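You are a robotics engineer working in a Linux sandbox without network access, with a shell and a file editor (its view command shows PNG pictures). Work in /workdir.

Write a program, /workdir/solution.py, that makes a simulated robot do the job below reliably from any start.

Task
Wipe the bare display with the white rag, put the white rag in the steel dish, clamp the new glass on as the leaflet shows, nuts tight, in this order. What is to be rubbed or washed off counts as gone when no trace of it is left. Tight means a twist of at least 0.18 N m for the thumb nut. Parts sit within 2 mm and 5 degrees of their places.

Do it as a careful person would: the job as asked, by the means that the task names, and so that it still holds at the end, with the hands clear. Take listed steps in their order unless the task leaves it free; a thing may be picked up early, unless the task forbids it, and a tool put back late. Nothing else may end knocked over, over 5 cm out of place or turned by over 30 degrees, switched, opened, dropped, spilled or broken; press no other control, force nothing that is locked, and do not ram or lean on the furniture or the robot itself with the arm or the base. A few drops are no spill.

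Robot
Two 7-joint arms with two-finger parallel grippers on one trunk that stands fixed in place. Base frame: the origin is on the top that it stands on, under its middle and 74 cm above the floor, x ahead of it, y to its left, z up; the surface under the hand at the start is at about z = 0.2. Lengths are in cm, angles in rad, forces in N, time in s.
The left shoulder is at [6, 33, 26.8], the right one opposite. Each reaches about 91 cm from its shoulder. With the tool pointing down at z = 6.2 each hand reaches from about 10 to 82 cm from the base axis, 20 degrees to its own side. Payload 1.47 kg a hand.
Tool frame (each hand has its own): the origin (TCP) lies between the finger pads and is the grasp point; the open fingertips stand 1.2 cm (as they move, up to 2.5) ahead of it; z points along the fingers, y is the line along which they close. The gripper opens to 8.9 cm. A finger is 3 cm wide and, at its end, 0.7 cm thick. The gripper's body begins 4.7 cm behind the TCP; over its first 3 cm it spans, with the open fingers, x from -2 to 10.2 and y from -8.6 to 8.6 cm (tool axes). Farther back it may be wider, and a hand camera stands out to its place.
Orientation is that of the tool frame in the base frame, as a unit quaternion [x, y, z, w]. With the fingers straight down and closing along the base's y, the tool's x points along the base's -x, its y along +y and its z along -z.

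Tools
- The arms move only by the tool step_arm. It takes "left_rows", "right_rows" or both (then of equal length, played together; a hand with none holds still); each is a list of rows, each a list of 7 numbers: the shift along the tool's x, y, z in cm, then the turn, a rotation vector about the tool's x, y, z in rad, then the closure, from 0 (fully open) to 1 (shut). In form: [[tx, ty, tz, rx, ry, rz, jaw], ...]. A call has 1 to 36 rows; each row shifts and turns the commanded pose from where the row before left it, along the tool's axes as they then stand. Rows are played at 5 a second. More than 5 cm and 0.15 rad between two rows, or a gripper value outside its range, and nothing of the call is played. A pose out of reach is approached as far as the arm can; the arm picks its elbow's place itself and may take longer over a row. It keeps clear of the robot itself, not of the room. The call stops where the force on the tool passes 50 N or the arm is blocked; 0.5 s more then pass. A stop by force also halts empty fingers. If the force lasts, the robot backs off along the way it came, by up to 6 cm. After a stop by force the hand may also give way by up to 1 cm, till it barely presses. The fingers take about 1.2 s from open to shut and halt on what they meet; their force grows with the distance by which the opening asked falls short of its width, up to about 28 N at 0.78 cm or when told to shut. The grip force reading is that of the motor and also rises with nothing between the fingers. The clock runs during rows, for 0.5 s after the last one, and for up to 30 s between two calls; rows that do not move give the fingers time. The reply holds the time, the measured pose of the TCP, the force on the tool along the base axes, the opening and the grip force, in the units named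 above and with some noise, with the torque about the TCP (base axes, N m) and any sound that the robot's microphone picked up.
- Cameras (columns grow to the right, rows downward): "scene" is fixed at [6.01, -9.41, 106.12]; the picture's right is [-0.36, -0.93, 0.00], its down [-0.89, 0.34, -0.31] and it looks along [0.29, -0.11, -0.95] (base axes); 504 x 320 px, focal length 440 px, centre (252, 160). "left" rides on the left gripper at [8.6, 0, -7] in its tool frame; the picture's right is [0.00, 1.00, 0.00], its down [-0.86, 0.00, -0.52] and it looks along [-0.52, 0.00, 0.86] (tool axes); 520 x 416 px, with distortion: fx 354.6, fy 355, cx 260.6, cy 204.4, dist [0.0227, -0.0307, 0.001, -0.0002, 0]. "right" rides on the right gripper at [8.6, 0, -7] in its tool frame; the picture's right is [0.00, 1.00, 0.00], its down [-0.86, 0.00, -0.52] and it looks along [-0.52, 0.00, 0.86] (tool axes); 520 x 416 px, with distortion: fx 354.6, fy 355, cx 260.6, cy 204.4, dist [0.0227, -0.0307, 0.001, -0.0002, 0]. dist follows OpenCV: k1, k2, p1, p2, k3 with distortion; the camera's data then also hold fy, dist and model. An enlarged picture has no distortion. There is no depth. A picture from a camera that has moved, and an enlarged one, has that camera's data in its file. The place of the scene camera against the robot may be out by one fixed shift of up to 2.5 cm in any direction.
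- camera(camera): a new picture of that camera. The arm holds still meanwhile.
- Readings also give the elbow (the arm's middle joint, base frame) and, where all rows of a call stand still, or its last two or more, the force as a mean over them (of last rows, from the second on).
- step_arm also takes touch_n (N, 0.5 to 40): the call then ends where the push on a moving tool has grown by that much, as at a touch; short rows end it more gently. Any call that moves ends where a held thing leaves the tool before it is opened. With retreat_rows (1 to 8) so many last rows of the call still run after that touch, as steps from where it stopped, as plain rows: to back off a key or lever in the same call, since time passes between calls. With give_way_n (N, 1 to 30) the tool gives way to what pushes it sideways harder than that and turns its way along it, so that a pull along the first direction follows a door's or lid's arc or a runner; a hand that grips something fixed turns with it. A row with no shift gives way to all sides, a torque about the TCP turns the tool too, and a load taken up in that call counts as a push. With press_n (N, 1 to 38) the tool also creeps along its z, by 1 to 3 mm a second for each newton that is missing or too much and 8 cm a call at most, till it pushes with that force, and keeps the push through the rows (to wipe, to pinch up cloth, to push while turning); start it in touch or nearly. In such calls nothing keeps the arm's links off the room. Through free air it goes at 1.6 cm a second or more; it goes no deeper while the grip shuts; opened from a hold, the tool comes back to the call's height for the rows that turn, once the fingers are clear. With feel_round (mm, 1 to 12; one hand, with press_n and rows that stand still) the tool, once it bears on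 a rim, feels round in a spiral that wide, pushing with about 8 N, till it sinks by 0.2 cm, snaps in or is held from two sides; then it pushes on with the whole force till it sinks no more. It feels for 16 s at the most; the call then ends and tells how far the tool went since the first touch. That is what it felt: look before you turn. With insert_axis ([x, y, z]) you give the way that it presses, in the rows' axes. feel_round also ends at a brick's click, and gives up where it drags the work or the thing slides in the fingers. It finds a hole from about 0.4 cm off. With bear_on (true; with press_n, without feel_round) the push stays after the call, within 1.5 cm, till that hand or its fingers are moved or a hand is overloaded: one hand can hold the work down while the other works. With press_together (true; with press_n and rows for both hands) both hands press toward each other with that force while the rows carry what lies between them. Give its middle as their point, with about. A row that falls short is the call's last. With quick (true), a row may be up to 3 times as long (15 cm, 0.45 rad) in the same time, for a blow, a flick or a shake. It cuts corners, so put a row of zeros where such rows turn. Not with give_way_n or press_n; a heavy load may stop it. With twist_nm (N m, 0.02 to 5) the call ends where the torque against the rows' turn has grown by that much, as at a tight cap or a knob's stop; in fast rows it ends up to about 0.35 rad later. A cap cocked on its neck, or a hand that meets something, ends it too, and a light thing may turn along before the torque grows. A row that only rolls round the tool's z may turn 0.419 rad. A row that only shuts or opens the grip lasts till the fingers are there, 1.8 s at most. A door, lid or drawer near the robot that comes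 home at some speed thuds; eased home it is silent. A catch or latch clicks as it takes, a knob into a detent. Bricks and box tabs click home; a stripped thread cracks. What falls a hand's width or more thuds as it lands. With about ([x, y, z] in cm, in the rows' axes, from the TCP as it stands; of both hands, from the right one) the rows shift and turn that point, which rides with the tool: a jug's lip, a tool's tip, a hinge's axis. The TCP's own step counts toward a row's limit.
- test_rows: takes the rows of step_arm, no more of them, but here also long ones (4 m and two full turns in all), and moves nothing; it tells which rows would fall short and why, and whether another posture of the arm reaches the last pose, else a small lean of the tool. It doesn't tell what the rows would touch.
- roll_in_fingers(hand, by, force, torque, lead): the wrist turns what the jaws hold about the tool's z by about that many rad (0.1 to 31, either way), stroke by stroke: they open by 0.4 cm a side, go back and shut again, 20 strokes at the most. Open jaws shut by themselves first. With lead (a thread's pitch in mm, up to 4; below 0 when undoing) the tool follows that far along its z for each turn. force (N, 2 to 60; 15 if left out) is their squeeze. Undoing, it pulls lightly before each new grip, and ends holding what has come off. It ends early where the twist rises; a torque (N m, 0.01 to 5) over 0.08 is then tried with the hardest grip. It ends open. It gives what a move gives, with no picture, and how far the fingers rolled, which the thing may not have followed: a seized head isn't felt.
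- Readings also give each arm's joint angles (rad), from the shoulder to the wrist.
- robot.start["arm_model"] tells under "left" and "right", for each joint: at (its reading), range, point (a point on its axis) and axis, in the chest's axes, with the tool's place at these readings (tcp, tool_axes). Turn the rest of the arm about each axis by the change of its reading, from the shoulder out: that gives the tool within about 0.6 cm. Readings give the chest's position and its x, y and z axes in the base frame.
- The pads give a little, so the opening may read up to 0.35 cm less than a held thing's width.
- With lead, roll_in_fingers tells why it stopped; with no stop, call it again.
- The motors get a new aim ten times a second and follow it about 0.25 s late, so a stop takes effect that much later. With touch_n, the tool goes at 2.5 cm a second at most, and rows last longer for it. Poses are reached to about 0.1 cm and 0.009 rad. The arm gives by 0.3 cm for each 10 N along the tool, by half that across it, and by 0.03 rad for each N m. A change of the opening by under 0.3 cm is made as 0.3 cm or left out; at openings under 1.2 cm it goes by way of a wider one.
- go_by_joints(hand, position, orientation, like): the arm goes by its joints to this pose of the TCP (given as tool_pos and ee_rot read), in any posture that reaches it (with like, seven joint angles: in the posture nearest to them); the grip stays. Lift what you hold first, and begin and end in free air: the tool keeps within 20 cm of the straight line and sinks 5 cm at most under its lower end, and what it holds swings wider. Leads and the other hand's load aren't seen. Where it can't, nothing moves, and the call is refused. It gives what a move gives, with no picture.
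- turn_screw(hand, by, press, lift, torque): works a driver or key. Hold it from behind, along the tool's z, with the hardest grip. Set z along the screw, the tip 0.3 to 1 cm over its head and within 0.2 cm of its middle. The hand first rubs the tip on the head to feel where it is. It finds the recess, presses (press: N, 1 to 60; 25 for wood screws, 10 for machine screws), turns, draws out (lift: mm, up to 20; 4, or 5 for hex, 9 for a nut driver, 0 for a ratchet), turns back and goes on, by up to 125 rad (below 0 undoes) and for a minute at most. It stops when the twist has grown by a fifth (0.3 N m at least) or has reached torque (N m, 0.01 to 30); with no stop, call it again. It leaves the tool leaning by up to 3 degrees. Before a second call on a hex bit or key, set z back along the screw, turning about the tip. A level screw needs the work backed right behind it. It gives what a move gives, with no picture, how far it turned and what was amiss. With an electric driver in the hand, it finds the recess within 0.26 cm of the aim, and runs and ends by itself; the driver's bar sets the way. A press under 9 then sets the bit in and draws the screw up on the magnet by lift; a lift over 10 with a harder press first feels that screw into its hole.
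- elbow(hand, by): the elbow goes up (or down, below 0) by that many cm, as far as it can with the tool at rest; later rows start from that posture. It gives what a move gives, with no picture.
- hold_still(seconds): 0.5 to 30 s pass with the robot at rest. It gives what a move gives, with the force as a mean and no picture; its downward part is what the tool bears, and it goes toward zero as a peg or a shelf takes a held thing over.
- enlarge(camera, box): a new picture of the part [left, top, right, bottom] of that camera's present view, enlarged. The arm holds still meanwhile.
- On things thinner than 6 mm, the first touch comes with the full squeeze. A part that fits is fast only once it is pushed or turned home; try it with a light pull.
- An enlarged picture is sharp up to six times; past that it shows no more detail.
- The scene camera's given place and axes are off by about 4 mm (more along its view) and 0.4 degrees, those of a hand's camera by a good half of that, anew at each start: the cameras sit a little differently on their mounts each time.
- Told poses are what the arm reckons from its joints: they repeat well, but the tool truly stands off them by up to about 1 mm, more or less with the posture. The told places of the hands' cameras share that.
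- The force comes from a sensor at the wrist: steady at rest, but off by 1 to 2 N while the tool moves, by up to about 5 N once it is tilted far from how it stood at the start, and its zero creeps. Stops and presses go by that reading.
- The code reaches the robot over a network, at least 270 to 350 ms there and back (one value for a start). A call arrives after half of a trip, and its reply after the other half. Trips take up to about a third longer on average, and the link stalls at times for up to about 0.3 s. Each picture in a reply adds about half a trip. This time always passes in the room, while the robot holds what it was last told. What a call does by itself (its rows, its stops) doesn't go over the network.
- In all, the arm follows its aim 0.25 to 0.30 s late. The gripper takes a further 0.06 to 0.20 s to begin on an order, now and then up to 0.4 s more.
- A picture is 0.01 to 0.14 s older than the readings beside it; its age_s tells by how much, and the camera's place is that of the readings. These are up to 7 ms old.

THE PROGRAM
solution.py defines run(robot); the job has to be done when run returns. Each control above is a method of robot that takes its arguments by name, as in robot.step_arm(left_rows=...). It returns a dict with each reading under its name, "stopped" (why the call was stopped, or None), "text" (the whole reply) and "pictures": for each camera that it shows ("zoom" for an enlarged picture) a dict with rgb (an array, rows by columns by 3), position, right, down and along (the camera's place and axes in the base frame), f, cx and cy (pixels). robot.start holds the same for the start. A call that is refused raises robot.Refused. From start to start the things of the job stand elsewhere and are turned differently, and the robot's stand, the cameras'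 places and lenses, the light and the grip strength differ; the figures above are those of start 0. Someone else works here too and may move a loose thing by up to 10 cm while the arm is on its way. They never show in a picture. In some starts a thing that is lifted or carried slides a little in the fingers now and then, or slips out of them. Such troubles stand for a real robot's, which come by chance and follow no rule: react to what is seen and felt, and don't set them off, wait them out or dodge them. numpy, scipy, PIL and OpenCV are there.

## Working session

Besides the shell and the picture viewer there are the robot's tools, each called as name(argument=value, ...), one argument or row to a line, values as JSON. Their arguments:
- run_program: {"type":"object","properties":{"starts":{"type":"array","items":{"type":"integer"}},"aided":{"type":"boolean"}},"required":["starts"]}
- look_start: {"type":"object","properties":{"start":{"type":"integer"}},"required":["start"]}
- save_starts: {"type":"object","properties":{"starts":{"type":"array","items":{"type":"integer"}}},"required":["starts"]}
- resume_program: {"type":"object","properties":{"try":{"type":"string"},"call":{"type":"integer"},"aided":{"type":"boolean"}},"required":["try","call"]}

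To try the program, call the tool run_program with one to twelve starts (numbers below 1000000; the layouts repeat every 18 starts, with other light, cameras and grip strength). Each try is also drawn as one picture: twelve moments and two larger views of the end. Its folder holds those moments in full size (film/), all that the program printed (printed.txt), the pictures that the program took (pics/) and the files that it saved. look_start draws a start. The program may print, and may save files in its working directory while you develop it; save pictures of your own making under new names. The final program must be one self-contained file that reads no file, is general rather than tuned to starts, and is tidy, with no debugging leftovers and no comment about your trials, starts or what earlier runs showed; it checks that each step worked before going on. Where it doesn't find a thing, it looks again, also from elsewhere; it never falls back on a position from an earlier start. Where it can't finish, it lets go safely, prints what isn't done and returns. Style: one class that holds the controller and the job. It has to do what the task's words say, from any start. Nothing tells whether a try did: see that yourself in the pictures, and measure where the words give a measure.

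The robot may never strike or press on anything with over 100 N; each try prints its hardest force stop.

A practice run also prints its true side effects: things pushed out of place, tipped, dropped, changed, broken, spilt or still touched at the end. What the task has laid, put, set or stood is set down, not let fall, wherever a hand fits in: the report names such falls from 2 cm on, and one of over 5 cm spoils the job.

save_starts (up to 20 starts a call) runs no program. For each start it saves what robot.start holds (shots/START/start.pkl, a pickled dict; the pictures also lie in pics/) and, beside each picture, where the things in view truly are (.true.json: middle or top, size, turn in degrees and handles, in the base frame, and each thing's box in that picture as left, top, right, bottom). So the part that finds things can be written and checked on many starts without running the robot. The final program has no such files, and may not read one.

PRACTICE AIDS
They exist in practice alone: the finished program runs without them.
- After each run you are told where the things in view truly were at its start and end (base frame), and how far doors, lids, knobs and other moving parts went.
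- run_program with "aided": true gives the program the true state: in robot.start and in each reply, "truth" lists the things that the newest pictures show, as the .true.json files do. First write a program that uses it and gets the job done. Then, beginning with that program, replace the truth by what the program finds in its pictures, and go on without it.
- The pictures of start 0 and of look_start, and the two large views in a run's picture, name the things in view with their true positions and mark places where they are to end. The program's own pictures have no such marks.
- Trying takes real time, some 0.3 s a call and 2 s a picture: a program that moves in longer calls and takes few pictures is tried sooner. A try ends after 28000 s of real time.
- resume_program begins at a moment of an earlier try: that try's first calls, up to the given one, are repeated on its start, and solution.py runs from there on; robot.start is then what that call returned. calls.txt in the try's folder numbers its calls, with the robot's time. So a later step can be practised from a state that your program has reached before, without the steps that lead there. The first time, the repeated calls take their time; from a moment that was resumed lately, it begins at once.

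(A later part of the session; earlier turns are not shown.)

View /workdir/dev/m.png

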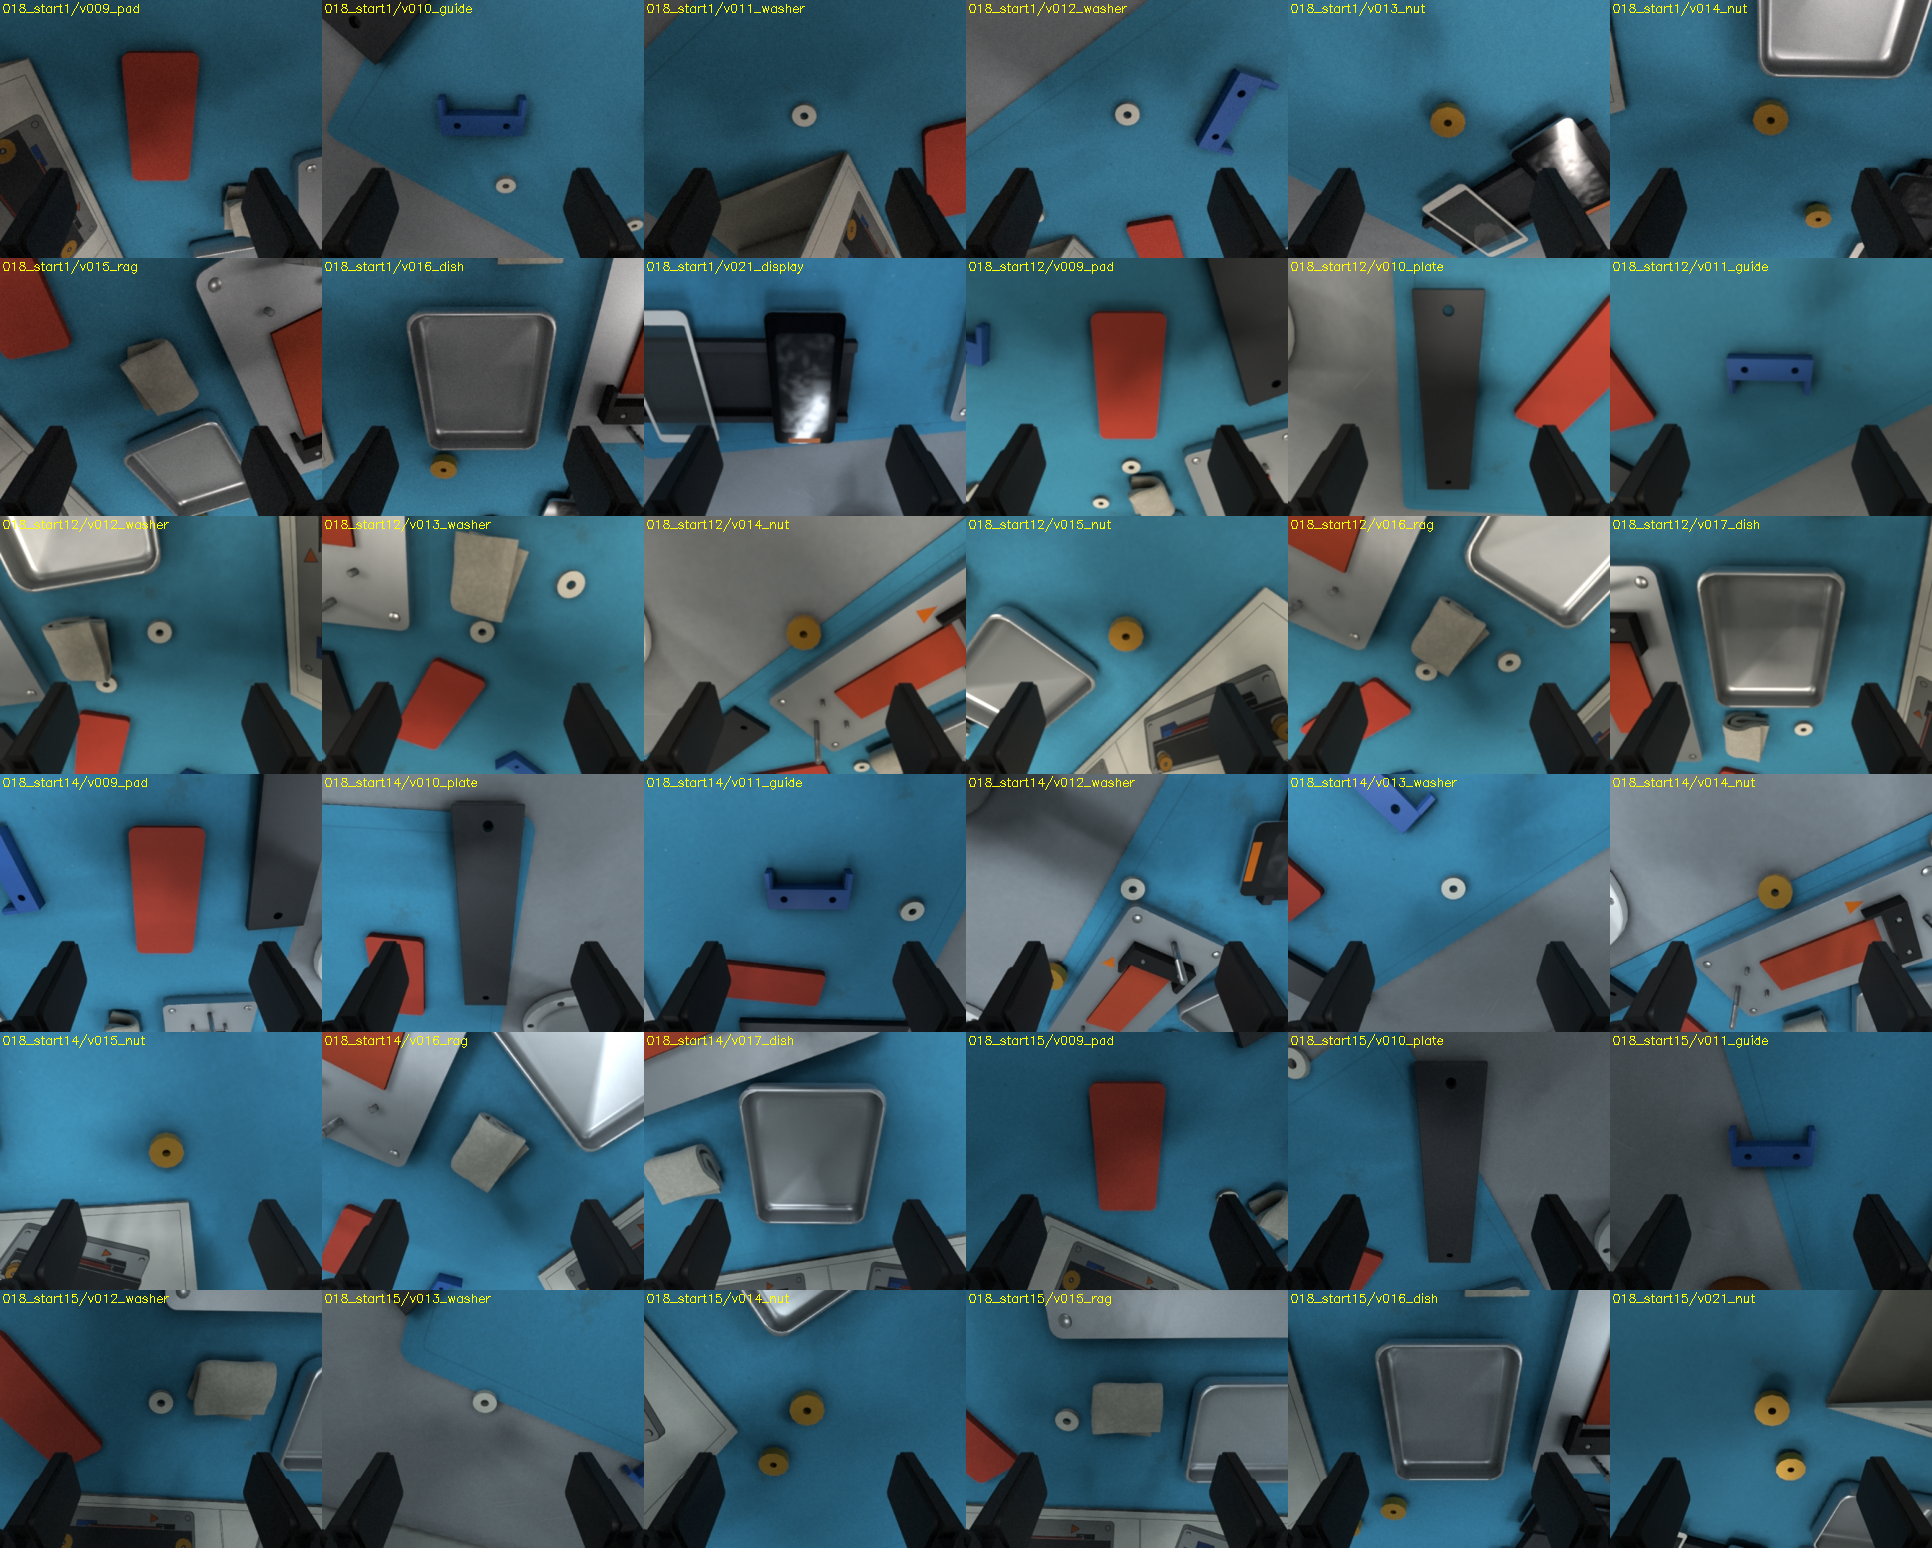

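```bash
cd /workdir && ls . src dev runs && cat dev/build.sh && cat src/a_head.py src/b_geom.py
```

```text
.:
dev
pics
runs
shots
solution.py
src
start0

dev:
__pycache__
base.py
build.sh
cal0.npy
cs.py
harness.py
job.py
kin.py
m.png
m2.png
mont.py
show.py
t1.py
t2.py
t3.py
tk.py
vis.py

runs:
002_start0
003_start0
004_start0
005_start0
006_start0
007_start0
008_start0
009_start0
010_start0
011_start0
013_start7
014_start7
015_start4
016_start7
017_start13
017_start7
018_start0
018_start1
018_start12
018_start14
018_start15
018_start17
018_start2
018_start5
018_start6
018_start8

src:
a_head.py
b_geom.py
c_motion.py
d_vision.py
z_tmp.py
cd /workdir; cat src/*.py > dev/job.py
"""Wipe a phone display, put the rag away and clamp a new cover glass onto the display.

Lengths are in cm and angles in rad. Poses are 4 x 4 matrices in the base frame. A part's own
frame lies in the middle of its underside, x along its length. The jig's frame lies in the
middle of its red bed, x toward the fixed black guide.
"""
from types import SimpleNamespace as Record

import cv2
import numpy as np
from scipy.ndimage import map_coordinates
from scipy.optimize import least_squares
from scipy.spatial.transform import Rotation

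HANDS = ("left", "right")

# The robot. An arm is "upright" (wrist nearer to the shoulder than the tool, long reach) or
# "folded" (wrist beyond the tool), which lets it work close to its own column.
ARMS = (("right", "folded"), ("left", "upright"), ("right", "upright"))
FULL_OPENING = 8.89
COLUMN_RADIUS = 7.5
HOVER = 9.8             # height of the TCP at which fingers and load pass over the studs
WALL_FROM_JIG = 62.0    # free room to the right of the jig
PARKING = {ARMS[0]: (14.0, -57.0, 11.0), ARMS[1]: (34.0, 26.0, 24.0), ARMS[2]: (30.0, -56.0, 24.0)}


def wrap(angle):
    return (angle + np.pi) % (2 * np.pi) - np.pi


def frame(position=(0, 0, 0), turn=(0, 0, 0)):
    """The pose with this position and rotation vector."""
    pose = np.eye(4)
    pose[:3, :3] = cv2.Rodrigues(np.array(turn, float))[0]
    pose[:3, 3] = position
    return pose


def level(x, y, z, heading=0.0):
    """The pose of something that lies flat."""
    return frame((x, y, z), (0, 0, heading))


def pointing_down(x, y, z, heading):
    """A tool pose with the fingers down and the hand's camera on the side of heading."""
    return level(x, y, z, heading) @ frame(turn=(np.pi, 0, 0))


def lifted(pose, by):
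    return frame((0, 0, by)) @ pose


def at_height(pose, z):
    return lifted(pose, z - pose[2, 3])


def heading_of(pose):
    return float(np.arctan2(pose[1, 0], pose[0, 0]))


def tilt_of(pose):
    return float(np.arccos(min(1.0, abs(pose[2, 2]))))


def turn_of(pose):
    return Rotation.from_matrix(pose[:3, :3]).as_rotvec()


def inverse(pose):
    return np.linalg.inv(pose)


def apply(pose, points):
    return np.asarray(points, float) @ pose[:3, :3].T + pose[:3, 3]


def apart(a, b):
    """The level distance between two poses."""
    return float(np.hypot(*(a[:2, 3] - b[:2, 3])))


def fingertip(opening):
    """How far the fingertips stand ahead of the TCP; they swing on links of 5.5 cm."""
    return np.sqrt(5.5 ** 2 - (3.5465 - (FULL_OPENING - opening) / 2) ** 2) - 3.004


def mounted(view, mount):
    """The camera's true pose, given how it sits off its told place on the tool."""
    return view.tool @ mount @ inverse(view.tool) @ view.told


def project(view, points, camera=None):
    """The pixels at which points of the base frame are seen."""
    seen = apply(inverse(view.camera if camera is None else camera), points)
    depth = np.maximum(seen[..., 2], 0.1)
    x, y = seen[..., 0] / depth, seen[..., 1] / depth
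    k1, k2, p1, p2, k3 = view.lens
    r = np.minimum(x * x + y * y, 1.2)
    scale = 1 + r * (k1 + r * (k2 + r * k3))
    bent = [x * scale + 2 * p1 * x * y + p2 * (r + 2 * x * x), y * scale + p1 * (r + 2 * y * y) + 2 * p2 * x * y]
    return np.stack(bent, -1) * view.focal + view.centre
```

```bash
cd /workdir && cat src/c_motion.py src/d_vision.py src/z_tmp.py
```

```text
class Job:
    """The controller of both arms and the job that it carries out."""

    def __init__(self, robot):
        self.robot = robot
        self.state = dict(robot.start)
        self.chest = np.eye(4)
        self.chest[:3, :3] = np.transpose(self.state["chest axes"])
        self.chest[:3, 3] = self.state["chest position"]
        self.links = {hand: self.read_links(self.state["arm_model"][hand]) for hand in HANDS}
        self.postures = {}
        self.opening = dict.fromkeys(HANDS, FULL_OPENING)
        self.load = dict.fromkeys(HANDS)
        self.mount = {hand: np.eye(4) for hand in HANDS}
        self.jig = {}
        self.leaflet = None
        self.things = []

    # ------------------------------------------------------------------ readings

    def call(self, control, **arguments):
        reply = getattr(self.robot, control)(**arguments)
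        self.state.update(reply)
        return reply

    def tool(self, hand):
        turn = Rotation.from_quat(self.state[hand + "_ee_rot"]).as_rotvec()
        return frame(self.state[hand + "_tool_pos"], turn)

    def joints(self, hand):
        return np.array(self.state[hand + "_joint angles"], float)

    def width(self, hand):
        return self.state[hand + "_width"]

    def style(self, hand):
        return "folded" if abs(self.joints(hand)[4]) > np.pi / 2 else "upright"

    # ------------------------------------------------------------------ kinematics

    def read_links(self, model):
        axes = np.array(model["axis"]) @ self.chest[:3, :3].T
        home = frame(model["tcp"], Rotation.from_matrix(np.transpose(model["tool_axes"])).as_rotvec())
        return Record(zero=np.array(model["at"]), limits=np.array(model["range"]), home=self.chest @ home,
                      points=apply(self.chest, model["point"]),
                      axes=axes / np.linalg.norm(axes, axis=1, keepdims=True))

    def chain(self, hand, joints):
        """The tool's pose at these joint angles, and a point on and the direction of each axis."""
        links = self.links[hand]
        turn, shift, points, axes = np.eye(3), np.zeros(3), [], []
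        for point, axis, angle in zip(links.points, links.axes, joints - links.zero):
            points.append(turn @ point + shift)
            axes.append(turn @ axis)
            turn = turn @ cv2.Rodrigues(axis * angle)[0]
            shift = points[-1] - turn @ point
        moved = np.eye(4)
        moved[:3, :3], moved[:3, 3] = turn, shift
        return moved @ links.home, np.array(points), np.array(axes)

    def polar(self, hand, pose):
        """Distance and bearing of a pose from the arm's column."""
        x, y = pose[:2, 3] - self.links[hand].points[0, :2]
        return np.hypot(x, y), np.arctan2(y, x)

    def from_polar(self, hand, radius, bearing, z):
        x, y = self.links[hand].points[0, :2] + radius * np.array([np.cos(bearing), np.sin(bearing)])
        return pointing_down(x, y, z, bearing)

    def solve(self, hand, pose, joints, twist):
        """Joint angles for the pose, from a guess, with the forearm's twist held; None if out of reach."""
        joints = np.array(joints, float)
        for _ in range(25):
            tool, points, axes = self.chain(hand, joints)
            turn = cv2.Rodrigues(pose[:3, :3] @ tool[:3, :3].T)[0].ravel()
            error = np.r_[(pose[:3, 3] - tool[:3, 3]) / 20, turn, twist - joints[4]]
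            if np.abs(error).max() < 1e-3:
                return joints
            jacobian = np.r_[np.cross(axes, tool[:3, 3] - points).T / 20, axes.T, np.eye(7)[4:5]]
            step = np.linalg.solve(jacobian.T @ jacobian + 1e-4 * np.eye(7), jacobian.T @ error)
            joints += step * min(1.0, 0.5 / np.abs(step).max())
        return None

    def posture(self, hand, style, pose):
        """The joint angles with which the arm takes a pose in that style; None if it cannot."""
        key = (hand, style, *np.round(pose[:3, 3] * 2), *np.round(pose[:3, 2], 2))
        if key not in self.postures:
            self.postures[key] = self.arm_posture(hand, style, pose)
        if self.postures[key] is None:
            return None
        joints = self.postures[key].copy()
        roll = self.chain(hand, joints)[0][:3, :3].T @ pose[:3, 0]
        axis = self.links[hand].axes[6] @ self.links[hand].home[:3, 2]
        joints[6] = wrap(joints[6] + np.sign(axis) * np.arctan2(roll[1], roll[0]))
        return joints if abs(joints[6]) < self.links[hand].limits[6, 1] - 0.15 else None

    def arm_posture(self, hand, style, pose):
        radius, bearing = self.polar(hand, pose)
        swing = bearing * np.sign(self.links[hand].axes[0, 2])
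        if style == "folded":
            seed, twists = [swing + 0.7, 0.6, -1.0, 1.9, -2.5, -0.95, 0.0], (-2.5, -2.25, -2.75)
        else:
            seed, twists = [swing, 0.0, 0.0, 2.2, 0.0, 0.9, 0.0], (np.interp(radius, (24, 34), (-0.6, 0)),)
        low, high = self.links[hand].limits[:6].T
        for twist in twists:
            joints = seed
            for share in (0.0, 0.5):
                on_the_way = self.from_polar(hand, 40 + share * (radius - 40), bearing, pose[2, 3])
                joints = None if joints is None else self.solve(hand, on_the_way, joints, twist)
            if joints is not None:
                roll = self.chain(hand, joints)[0][:3, :3].T @ pose[:3, 0]
                unrolled = pose @ frame(turn=(0, 0, -np.arctan2(roll[1], roll[0])))
                joints = self.solve(hand, unrolled, joints, twist)
            if joints is not None and np.all((joints[:6] > low + 0.05) & (joints[:6] < high - 0.05)):
                if joints[3] > 0.62:
                    return joints
        return None

    def clearance(self, hand, joints, opening, load=None):
        """The least distance of arm, hand and load from columns, mast, wall and leaflet."""
        tool, points, _ = self.chain(hand, joints)
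        side = opening / 2
        balls = [(0, 0, -9, 4.5), (9.5, 0, -8.5, 3.5), (4.5, 0, -11, 3.0)]
        for sign in (-1, 1):
            balls += [(0, sign * (side + 2.2), -5, 2.0), (0, sign * (side + 0.6), fingertip(opening) - 1, 1.2)]
        if load is not None:
            half = load.kind.size[0] / 2
            reach = np.arange(0, half, 3.0)
            balls += [(*apply(load.in_hand, (x, 0, 0)), 2.0) for x in np.r_[reach - half + 1, half - 1 - reach]]
        balls = np.array(balls, float)
        centres, radii = apply(tool, balls[:, :3]), balls[:, 3]
        gaps = [np.hypot(*(centres[:, :2] - self.links[other].points[0, :2]).T) - radii - COLUMN_RADIUS
                for other in HANDS]
        centres = np.r_[centres, points[[3, 5, 6]], [(points[3] + points[5]) / 2]]
        radii = np.r_[radii, 7.0, 5.5, 4.5, 6.0]
        x, y, z = centres.T
        gaps.append(np.hypot(x + 2, y) - radii - 4)
        gaps.append(np.maximum(np.hypot(np.maximum(x - 7, 0), y) - 3, z - 9) - radii)
        wall = self.jig["right"][1, 3] - WALL_FROM_JIG if self.jig else -76.0
        gaps.append(y - wall - radii)
        if self.leaflet is not None:
            along, deep, high = apply(inverse(self.leaflet), centres).T
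            outside = np.array([np.abs(along) - LEAFLET.width / 2, high - LEAFLET.height,
                                high * np.cos(LEAFLET.slope) - deep * np.sin(LEAFLET.slope)])
            gaps.append(np.hypot(np.maximum(outside[0], 0), np.maximum(outside[1:].max(0), 0))
                        + np.minimum(outside.max(0), 0) - radii - 0.7)
        return float(np.concatenate(gaps).min())

    def room_at(self, arm, pose, opening, load=None):
        """The clearance with which the arm takes a pose and the hovering pose above it."""
        room = np.inf
        for z in {pose[2, 3], max(pose[2, 3], HOVER)}:
            joints = self.posture(*arm, at_height(pose, z))
            if joints is None:
                return -np.inf
            room = min(room, self.clearance(arm[0], joints, opening, load))
        return room

    # ------------------------------------------------------------------ moving

    def path_is_clear(self, hand, start, end):
        """Whether the straight way in joint space stays clear and does not sag."""
        opening, load = self.width(hand), self.load[hand]
        floor = min(HOVER, *(self.chain(hand, joints)[0][2, 3] for joints in (start, end))) - 0.6
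        needed = min(0.5, *(self.clearance(hand, joints, opening, load) for joints in (start, end))) - 0.3
        for share in np.linspace(0, 1, 4 + int(np.abs(end - start).max() / 0.12))[1:-1]:
            joints = start + share * (end - start)
            tool = self.chain(hand, joints)[0]
            dip = 0 if load is None else abs(tool[2, 0]) * load.kind.size[0] / 2
            if tool[2, 3] - dip < floor or self.clearance(hand, joints, opening, load) < needed:
                return False
        return True

    def route(self, hand, style, start, end):
        """Postures that lead from start to end: straight, or by way of a roomier place."""
        if self.path_is_clear(hand, start, end):
            return [end]
        first, last = (self.chain(hand, joints)[0] for joints in (start, end))
        (r0, b0), (r1, b1) = self.polar(hand, first), self.polar(hand, last)
        top = max(first[2, 3], last[2, 3])
        for rise in (1.5, 5.0, 10.0):
            for radius in ((r0 + r1) / 2, 32.0, 26.0, 38.0):
                for stops in ([((b0 + b1) / 2, 0.5)], [(b0, 0), (b1, 1)], [(b0, 0), (b0, 1), (b1, 1)],
                              [(b0, 0), (b1, 0), (b1, 1)]):
                    way = [self.posture(hand, style, self.from_polar(hand, radius, bearing, top + rise))
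                           for bearing, _ in stops]
                    if any(joints is None for joints in way):
                        continue
                    for joints, (_, share) in zip(way, stops):
                        joints[6] = start[6] + share * (end[6] - start[6])
                    way = [start, *way, end]
                    roomy = all(self.clearance(hand, joints, self.width(hand), self.load[hand]) > 0.5
                                for joints in way[1:-1])
                    if roomy and all(self.path_is_clear(hand, a, b) for a, b in zip(way, way[1:])):
                        return way[1:]
        return None

    def hop(self, hand, joints, pose=None):
        """Go to a posture by the joints, in pieces if it is far. False if the robot refuses."""
        start = self.joints(hand)
        pieces = int(np.abs(joints - start)[[0, 1, 3, 4, 5]].max() / 1.3) + 1
        for piece in range(1, pieces + 1):
            like = start + (joints - start) * piece / pieces
            aim = pose if piece == pieces and pose is not None else self.chain(hand, like)[0]
            try:
                reply = self.call("go_by_joints", hand=hand, position=aim[:3, 3].tolist(), like=like.tolist(),
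                                  orientation=Rotation.from_matrix(aim[:3, :3]).as_quat().tolist())
            except self.robot.Refused:
                return False
            if reply["stopped"]:
                return False
        return True

    def change_style(self, hand, style):
        """Fold or unfold the wrist, high up in the open."""
        station = self.from_polar(hand, 32.0, -0.25, 33.0) @ frame(turn=(0, 0, -1.3))
        if not self.travel((hand, self.style(hand)), station):
            return False
        start, end = self.joints(hand), self.posture(hand, style, station)
        return all(self.hop(hand, start + share * (end - start)) for share in (0.3, 0.7, 1.0))

    def travel(self, arm, pose):
        """Bring the tool to a pose in free air, over the top of everything. False if there is no way."""
        hand, style = arm
        end = self.posture(hand, style, pose)
        if end is None:
            return False
        self.rise(hand)
        if style != self.style(hand) and not self.change_style(hand, style):
            return False
        way = self.route(hand, style, self.joints(hand), end)
        if way is None:
            return False
        return all(self.hop(hand, joints) for joints in way[:-1]) and self.hop(hand, end, pose)

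    def rise(self, hand):
        if self.tool(hand)[2, 3] < HOVER - 0.5:
            self.slide(hand, at_height(self.tool(hand), HOVER))

    def park(self, hand):
        """Take the arm, and a folded arm's elbow too, out of the other one's way."""
        style = self.style(hand)
        place = pointing_down(*PARKING[hand, style], 0.0)
        if apart(self.tool(hand), place) < 2:
            return
        if not self.travel((hand, style), place):
            self.rise(hand)
        elif style == "folded":
            tucked = self.solve(hand, place, self.joints(hand), -2.85)
            if tucked is not None:
                self.hop(hand, tucked, place)

    def rows(self, hand, start, end, step):
        """Rows for step_arm that lead straight from one pose to another."""
        shift, turn = end[:3, 3] - start[:3, 3], turn_of(inverse(start) @ end)
        count = int(max(1, np.ceil(np.linalg.norm(shift) / step), np.ceil(np.linalg.norm(turn) / 0.12)))
        jaw = float(np.clip(1 - self.opening[hand] / FULL_OPENING, 0, 1))
        axes = [(start @ frame(turn=turn * row / count))[:3, :3] for row in range(count)]
        return [[*map(float, shift @ turned / count), *map(float, turn / count), jaw] for turned in axes]

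    def play(self, hand, rows, **options):
        """Play rows; returns why they were stopped, if they were."""
        for first in range(0, len(rows), 36):
            stopped = self.call("step_arm", **{hand + "_rows": rows[first:first + 36]}, **options)["stopped"]
            if stopped:
                return stopped
        return None

    def slide(self, hand, pose, step=2.0, **options):
        return self.play(hand, self.rows(hand, self.tool(hand), pose, step), **options)

    def grip(self, hand, opening):
        """Move the fingers and return the opening at which they end."""
        self.opening[hand] = opening
        self.slide(hand, self.tool(hand))
        return self.width(hand)

    # ------------------------------------------------------------------ pictures

    def look(self, hand, at=None, span=None):
        """A picture from the hand's camera; with a point, one enlarged round it to show span cm."""
        view = Record(hand=hand, tool=self.tool(hand), opening=self.width(hand))
        if at is None:
            picture = self.robot.camera(camera=hand)["pictures"][hand]
        else:
            picture = self.robot.enlarge(camera=hand, box=self.box_round(hand, at, span))["pictures"]["zoom"]
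        return self.make_view(view, picture)

    def make_view(self, view, picture):
        axes = np.transpose([picture["right"], picture["down"], picture["along"]])
        view.told = frame(picture["position"], Rotation.from_matrix(axes).as_rotvec())
        view.focal = np.array([picture["f"], picture.get("fy", picture["f"])])
        view.centre = np.array([picture["cx"], picture["cy"]]) - 0.5
        view.lens = np.array(picture.get("dist", np.zeros(5)), float)
        view.rgb = np.asarray(picture["rgb"], np.float32)
        view.camera = mounted(view, self.mount[view.hand])
        return view
LEAFLET = Record(width=42.0, height=26.7, slope=np.radians(63))
```

```bash
cd /workdir && cat dev/harness.py dev/show.py solution.py dev/cs.py dev/vis.py dev/t2.py
```

```text
import sys,pickle,time; sys.path.insert(0,'/workdir/dev')
from job import *
np.set_printoptions(precision=3,suppress=True,linewidth=200)
class Dev(Job):
    tag='v'; count=0; verbose=True
    def __init__(s,robot):
        s.truth={}; s.t0=time.time(); s.ncall=0
        super().__init__(robot); s.note(robot.start)
    def note(s,r):
        s.seen=r.get('truth') or []
        for t in s.seen:
            c=t.get('centre') or t.get('top'); s.truth[(t['name'],)+tuple(np.round(np.array(c[:2])/4))]=t
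    def call(s,control,**a):
        s.ncall+=1
        try: r=super().call(control,**a)
        except s.robot.Refused as e:
            print('   REFUSED',control,str(e)[:150],{k:np.round(v,2).tolist() for k,v in a.items() if k in('position','like')}); raise
        if control=='go_by_joints':
            d=np.abs(s.joints(a['hand'])-a['like']).max()
            if d>0.25: print('   posture off',d.round(2),np.array(a['like']),s.joints(a['hand']))
        if r['stopped'] and 'touch_n' not in a: print('   STOPPED',control,r['stopped'][:200])
        return r
    def make_view(s,view,picture):
        v=super().make_view(view,picture); s.count+=1
        d=dict(vars(v)); d['rgb']=picture['rgb']; d['tag']=s.tag; d['truth']=list(s.truth.values()); d['time']=s.state['time']
        d['load']=None if s.load[v.hand] is None else (s.load[v.hand].kind.name,s.load[v.hand].in_hand)
        pickle.dump(d,open(f'v{s.count:03d}_{s.tag}.pkl','wb'))
        return v
    def say(s,*a): print('[%6.1f|%5.0f]'%(s.state['time'],time.time()-s.t0),*a)
class Spy:
    def __init__(s,r): s.r=r; s.job=None
    def __getattr__(s,n):
        a=getattr(s.r,n)
        if n in('camera','enlarge'):
            def f(**k):
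                r=a(**k); s.job.note(r); return r
            return f
        return a
def make(robot,cls=Dev):
    sys.stdout=open('log.txt','w',buffering=1)
    sp=Spy(robot); j=cls(sp); sp.job=j; return j
def load(f):
    d=pickle.load(open(f,'rb')); d['rgb']=d['rgb'].astype(np.float32); return Record(**d)
import sys,pickle,cv2,numpy as np
cols=int(sys.argv[1]); sc=float(sys.argv[2]); ims=[]
for f in sys.argv[3:]:
    d=pickle.load(open(f,'rb')); i=np.ascontiguousarray(d['rgb'][...,::-1]).astype(np.uint8); i=cv2.resize(i,None,fx=sc,fy=sc,interpolation=cv2.INTER_AREA if sc<1 else cv2.INTER_CUBIC)
    cv2.putText(i,f.replace('runs/','').replace('.pkl',''),(2,12),0,0.4,(0,255,255),1); ims.append(i)
while len(ims)%cols: ims.append(ims[0]*0)
cv2.imwrite('/workdir/dev/m.png',np.vstack([np.hstack(ims[i:i+cols]) for i in range(0,len(ims),cols)]))
import sys; sys.path.insert(0,'/workdir/dev')
from harness import *
def run(robot):
    j=make(robot); RF,LU,RU=ARMS
    def shot(arm,T,tag):
        ok=j.travel(arm,T); j.tag=tag; j.say(tag,ok,T[:3,3])
        if ok: j.look(arm[0])
        return ok
    shot(LU,pointing_down(34,0,32,np.pi/2),'survey') if j.tool('right')[1,3]<-45 else (j.travel(RU,pointing_down(34,-50,32,np.pi/2)),shot(LU,pointing_down(34,0,32,np.pi/2),'survey'))
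    shot(LU,pointing_down(34,23,32,np.pi/2),'survey')
    shot(RF,pointing_down(35,-46,32,np.pi/2),'survey')
    shot(RF,pointing_down(35,-22,32,np.pi/2),'survey')
    T=list(j.truth.values())
    get=lambda n:[t for t in T if t['name']==n]
    L=get('leaflet')[0]; a=np.radians(L['yaw']); j.leaflet=level(*L['centre'][:2],0,a)@frame((0,-9.65,0))
    rag=get('white rag')[0]['centre']; jig=level(rag[0]-10.9,rag[1]+6.4,0,np.pi/2); j.jig={'right':jig,'left':jig}
    def calib(arm):
        for h in (0,np.pi):
            for z,back in ((HOVER,0),(20,-1)):
                shot(arm,jig@pointing_down(back*np.cos(h),0,z,h),'jig')
    def hover(arms):
      for n,back in (('silicone pad',1),('pressure plate',4.5),('end guide',0),('nylon washer',0),('thumb nut',0),('white rag',0),('steel dish',1),('bare display',1),('cover glass',1)):
        for t in get(n):
            if t.get('done'): continue
            if n in('bare display','cover glass') and arms[0]==RF: continue
            hs=np.radians(t.get('yaw',0))+np.array([0,np.pi] if n[:2] not in('ny','th','wh') else np.arange(6)*np.pi/3)
            c=[(min(j.room_at(arm,P,8.9),3)-0.3*abs(j.posture(*arm,P)[6]-j.joints(arm[0])[6]),arm,P) for arm in arms for h in hs for P in [pointing_down(*t['centre'][:2],HOVER,h)@frame((back,0,0))] if j.room_at(arm,P,8.9)>0]
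            if c: _,arm,P=max(c,key=lambda x:x[0]); t['done']=shot(arm,P,n.split()[-1])
            else: j.say('no way',n,t['centre'])
    calib(RF); hover([RF]); j.park('right'); calib(LU); hover([LU]); j.park('left')
from harness import *
import glob,collections
S=collections.defaultdict(list)
for f in sorted(glob.glob('runs/01[78]_*/v*.pkl')):
    v=load(f); im=cv2.GaussianBlur(v.rgb,(0,0),0.8)+4
    a=np.log(im[...,0]/im[...,1]); b=np.log(im[...,2]/im[...,1]); L=im.mean(2)
    mat=(a<-0.4)&(b>0.05)&(b<0.45)&(L>30)
    if mat.mean()<0.03: print('nomat',f); continue
    ma,mb,mL=np.median(a[mat]),np.median(b[mat]),np.median(L[mat])
    S['mat'].append((ma,mb,mL,0,0,1))
    def add(n,P):
        u=np.round(project(v,P)).astype(int)
        if 5<u[0]<515 and 5<u[1]<255 or (140<u[0]<380 and 5<u[1]<400):
            x,y=u; S[n].append((a[y,x],b[y,x],L[y,x],a[y,x]-ma,b[y,x]-mb,L[y,x]/mL))
    if v.tag not in('survey',):
      for t in v.truth:
        if t['name'].split()[-1]!=v.tag and v.tag!='jig': continue
        n=t['name']; 
        if 'centre' not in t: continue
        c=np.array(t['centre']); T=level(c[0],c[1],t.get('foot_top_z',[0,2.5])[1],np.radians(t.get('yaw',0)))
        off={'thumb nut':(0,.8,0),'nylon washer':(0,.68,0),'cover glass':(5.7,0,0),'bare display':(-5.65,0,0)}.get(n,(0,0,0))
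        add(n,apply(T,off))
        if n=='white rag' and v.tag=='jig': add('table',[c[0]-23,c[1]+8,0]); add('bed',[c[0]-11,c[1]+6.4,1.5]); add('alu',[c[0]-7,c[1]+6.4,1.2])
for n,x in S.items():
    x=np.array(x); print('%-15s'%n,len(x),' | '.join('%5.2f %5.2f %5.2f'%tuple(np.percentile(x[:,k],[0,50,100])) for k in range(6)))
import numpy as np, cv2, pickle
from scipy.spatial.transform import Rotation as Rot
from scipy.optimize import least_squares
from scipy.ndimage import map_coordinates
MOUNT_R=Rot.from_euler('xyz',[-31.15,0,90],degrees=True).as_matrix()
MOUNT_T=np.array([8.6,0,-7.])
class Cam:
    def __init__(s,pic,fix=np.zeros(6),usetool=False):
        s.pic=pic; s.rgb=pic['rgb']
        C=np.array([pic['right'],pic['down'],pic['along']]).T
        C=Rot.from_matrix(C).as_matrix(); p=np.array(pic['position'])
        if usetool:
            t,R=pic['tool']; C=R@MOUNT_R; p=t+R@MOUNT_T
        s.p=p+C@MOUNT_R.T@fix[:3]; s.C=C@Rot.from_rotvec(fix[3:6]).as_matrix()
        s.fx=pic['f']; s.fy=pic.get('fy',pic['f']); s.c=np.array([pic['cx'],pic['cy']]); s.d=np.array(pic.get('dist',np.zeros(5)))
    def proj(s,P):
        q=(np.asarray(P,float)-s.p)@s.C; x=q[...,0]/q[...,2]; y=q[...,1]/q[...,2]
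        r=np.minimum(x*x+y*y,1.5); k1,k2,p1,p2,k3=s.d; g=1+r*(k1+r*(k2+r*k3))
        return np.stack([s.fx*(x*g+2*p1*x*y+p2*(r+2*x*x)),s.fy*(y*g+p1*(r+2*y*y)+2*p2*x*y)],-1)+s.c-OFF
    def ray(s,uv):
        K=np.array([[s.fx,0,s.c[0]],[0,s.fy,s.c[1]],[0,0,1]])
        n=cv2.undistortPoints((np.asarray(uv,float)+OFF).reshape(-1,1,2),K,s.d).reshape(-1,2)
        return np.c_[n,np.ones(len(n))]@s.C.T
    def plane(s,uv,z):
        d=s.ray(uv); return s.p+d*((z-s.p[2])/d[:,2])[:,None]
OFF=0.5
def edges(cam,F,P,T,reach,sign=0):
    a=cam.proj(P); t=cam.proj(P+0.01*T)-a; t/=np.linalg.norm(t,axis=1)[:,None]; n=np.c_[t[:,1],-t[:,0]]
    s=np.arange(-reach-1,reach+1.01,0.25)
    pts=a[:,None]+s[None,:,None]*n[:,None]
    h,w=F.shape
    ok=((pts[...,0]>1)&(pts[...,0]<w-2)&(pts[...,1]>1)&(pts[...,1]<h-2)).all(1)
    v=sum(map_coordinates(F,[pts[...,1]+k*t[:,None,1],pts[...,0]+k*t[:,None,0]],order=1) for k in (-1,0,1))/3
    g=v[:,8:]-v[:,:-8]; g=np.abs(g) if sign==0 else g*sign
    i=g.argmax(1); ok&=(i>1)&(i<g.shape[1]-2); i=np.clip(i,2,g.shape[1]-3); r=np.arange(len(i))
    d=(g[r,i-2]-g[r,i+2])/(2*(g[r,i-2]-2*g[r,i]+g[r,i+2])-1e-9)*0.5
    return a+(s[4:-4][i]+d)[:,None]*n,n,g[r,i],ok
import sys; sys.path.insert(0,'dev')
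from vis import *
np.set_printoptions(precision=3,suppress=True,linewidth=200)
pics=[pickle.load(open(f'runs/005_start0/v_jig{k}.pkl','rb')) for k in range(2,14)]
U=np.linspace(-0.9,0.9,19)
def bed(x):
    c=np.array([x[0],x[1],x[5]]); a=np.array([np.cos(x[2]),np.sin(x[2]),0]); b=np.array([-a[1],a[0],0])
    P=[];T=[];N=[]
    for n,t,hn,ht in ((a,b,x[3],x[4]),(b,-a,x[4],x[3]),(-a,-b,x[3],x[4]),(-b,a,x[4],x[3])):
        P.append(c+n*hn/2+U[:,None]*t*ht/2); T.append(np.tile(t,(len(U),1))); N.append(np.tile(n,(len(U),1)))
    return np.vstack(P),np.vstack(T),np.vstack(N)
p=pics[1]; f=p['rgb'].astype(float); m=((f[...,0]-f[...,1])>40).astype(np.uint8); n,l,st,_=cv2.connectedComponentsWithStats(m); i=1+st[1:,4].argmax()
W=Cam(p).plane(np.argwhere(l==i)[:,::-1],1.5); r=cv2.minAreaRect(W[:,:2].astype(np.float32)); print(r)
x0=np.r_[r[0],np.pi/2,max(r[1]),min(r[1]),1.5,np.zeros(6)]
X={}
for usetool in (True,False):
  x=x0.copy()
  for reach in (14,8,4,3,3):
    obs=[]
    for p in pics:
        cam=Cam(p,x[6:],usetool); f=p['rgb'].astype(float); F=f[...,0]-f[...,1]
        P,T,N=bed(x); e,n,g,ok=edges(cam,F,P,T,reach); ok&=g>20
        if reach<5: ok&=((cam.p-P)*N).sum(1)<0.5
        obs.append((e,n,ok))
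    def res(x,split=False):
        P,_,_=bed(x); o=[((Cam(p,x[6:],usetool).proj(P)-e)*n).sum(1)[ok] for p,(e,n,ok) in zip(pics,obs)]
        return o if split else np.r_[np.concatenate(o),x[8]*30]
    x=least_squares(res,x,loss='soft_l1',f_scale=0.5).x
  X[usetool]=x; print(usetool,x[:9],np.degrees(x[9:]),np.degrees(x[2]),[(len(r),round(float(np.sqrt(np.mean(r**2))),2)) for r in res(x,True)])
np.save('dev/cal0.npy',x)
    
def single(p,fix,usetool,x):
    x=x.copy()
    for reach in (10,5,3):
        cam=Cam(p,fix,usetool); f=p['rgb'].astype(float); F=f[...,0]-f[...,1]
        P,T,N=bed(x); e,n,g,ok=edges(cam,F,P,T,reach); ok&=g>20; ok&=((cam.p-P)*N).sum(1)<0.5
        if ok.sum()<20: return None
        x[:2]=least_squares(lambda y:np.r_[((cam.proj(bed(np.r_[y,x[2:]])[0])-e)*n).sum(1)[ok],(y-x[:2])*0.01],x[:2],loss='soft_l1',f_scale=.5).x
    return x[:2]
for run,n in (('003',9),('005',14)):
  for k in range(n):
    p=pickle.load(open(f'runs/{run}_start0/v_jig{k}.pkl','rb'))
    t,R=p['tool']
    print(run,k,single(p,X[True][6:],True,X[True]),single(p,X[False][6:],False,X[False]),p['position']-t-R@MOUNT_T)
```

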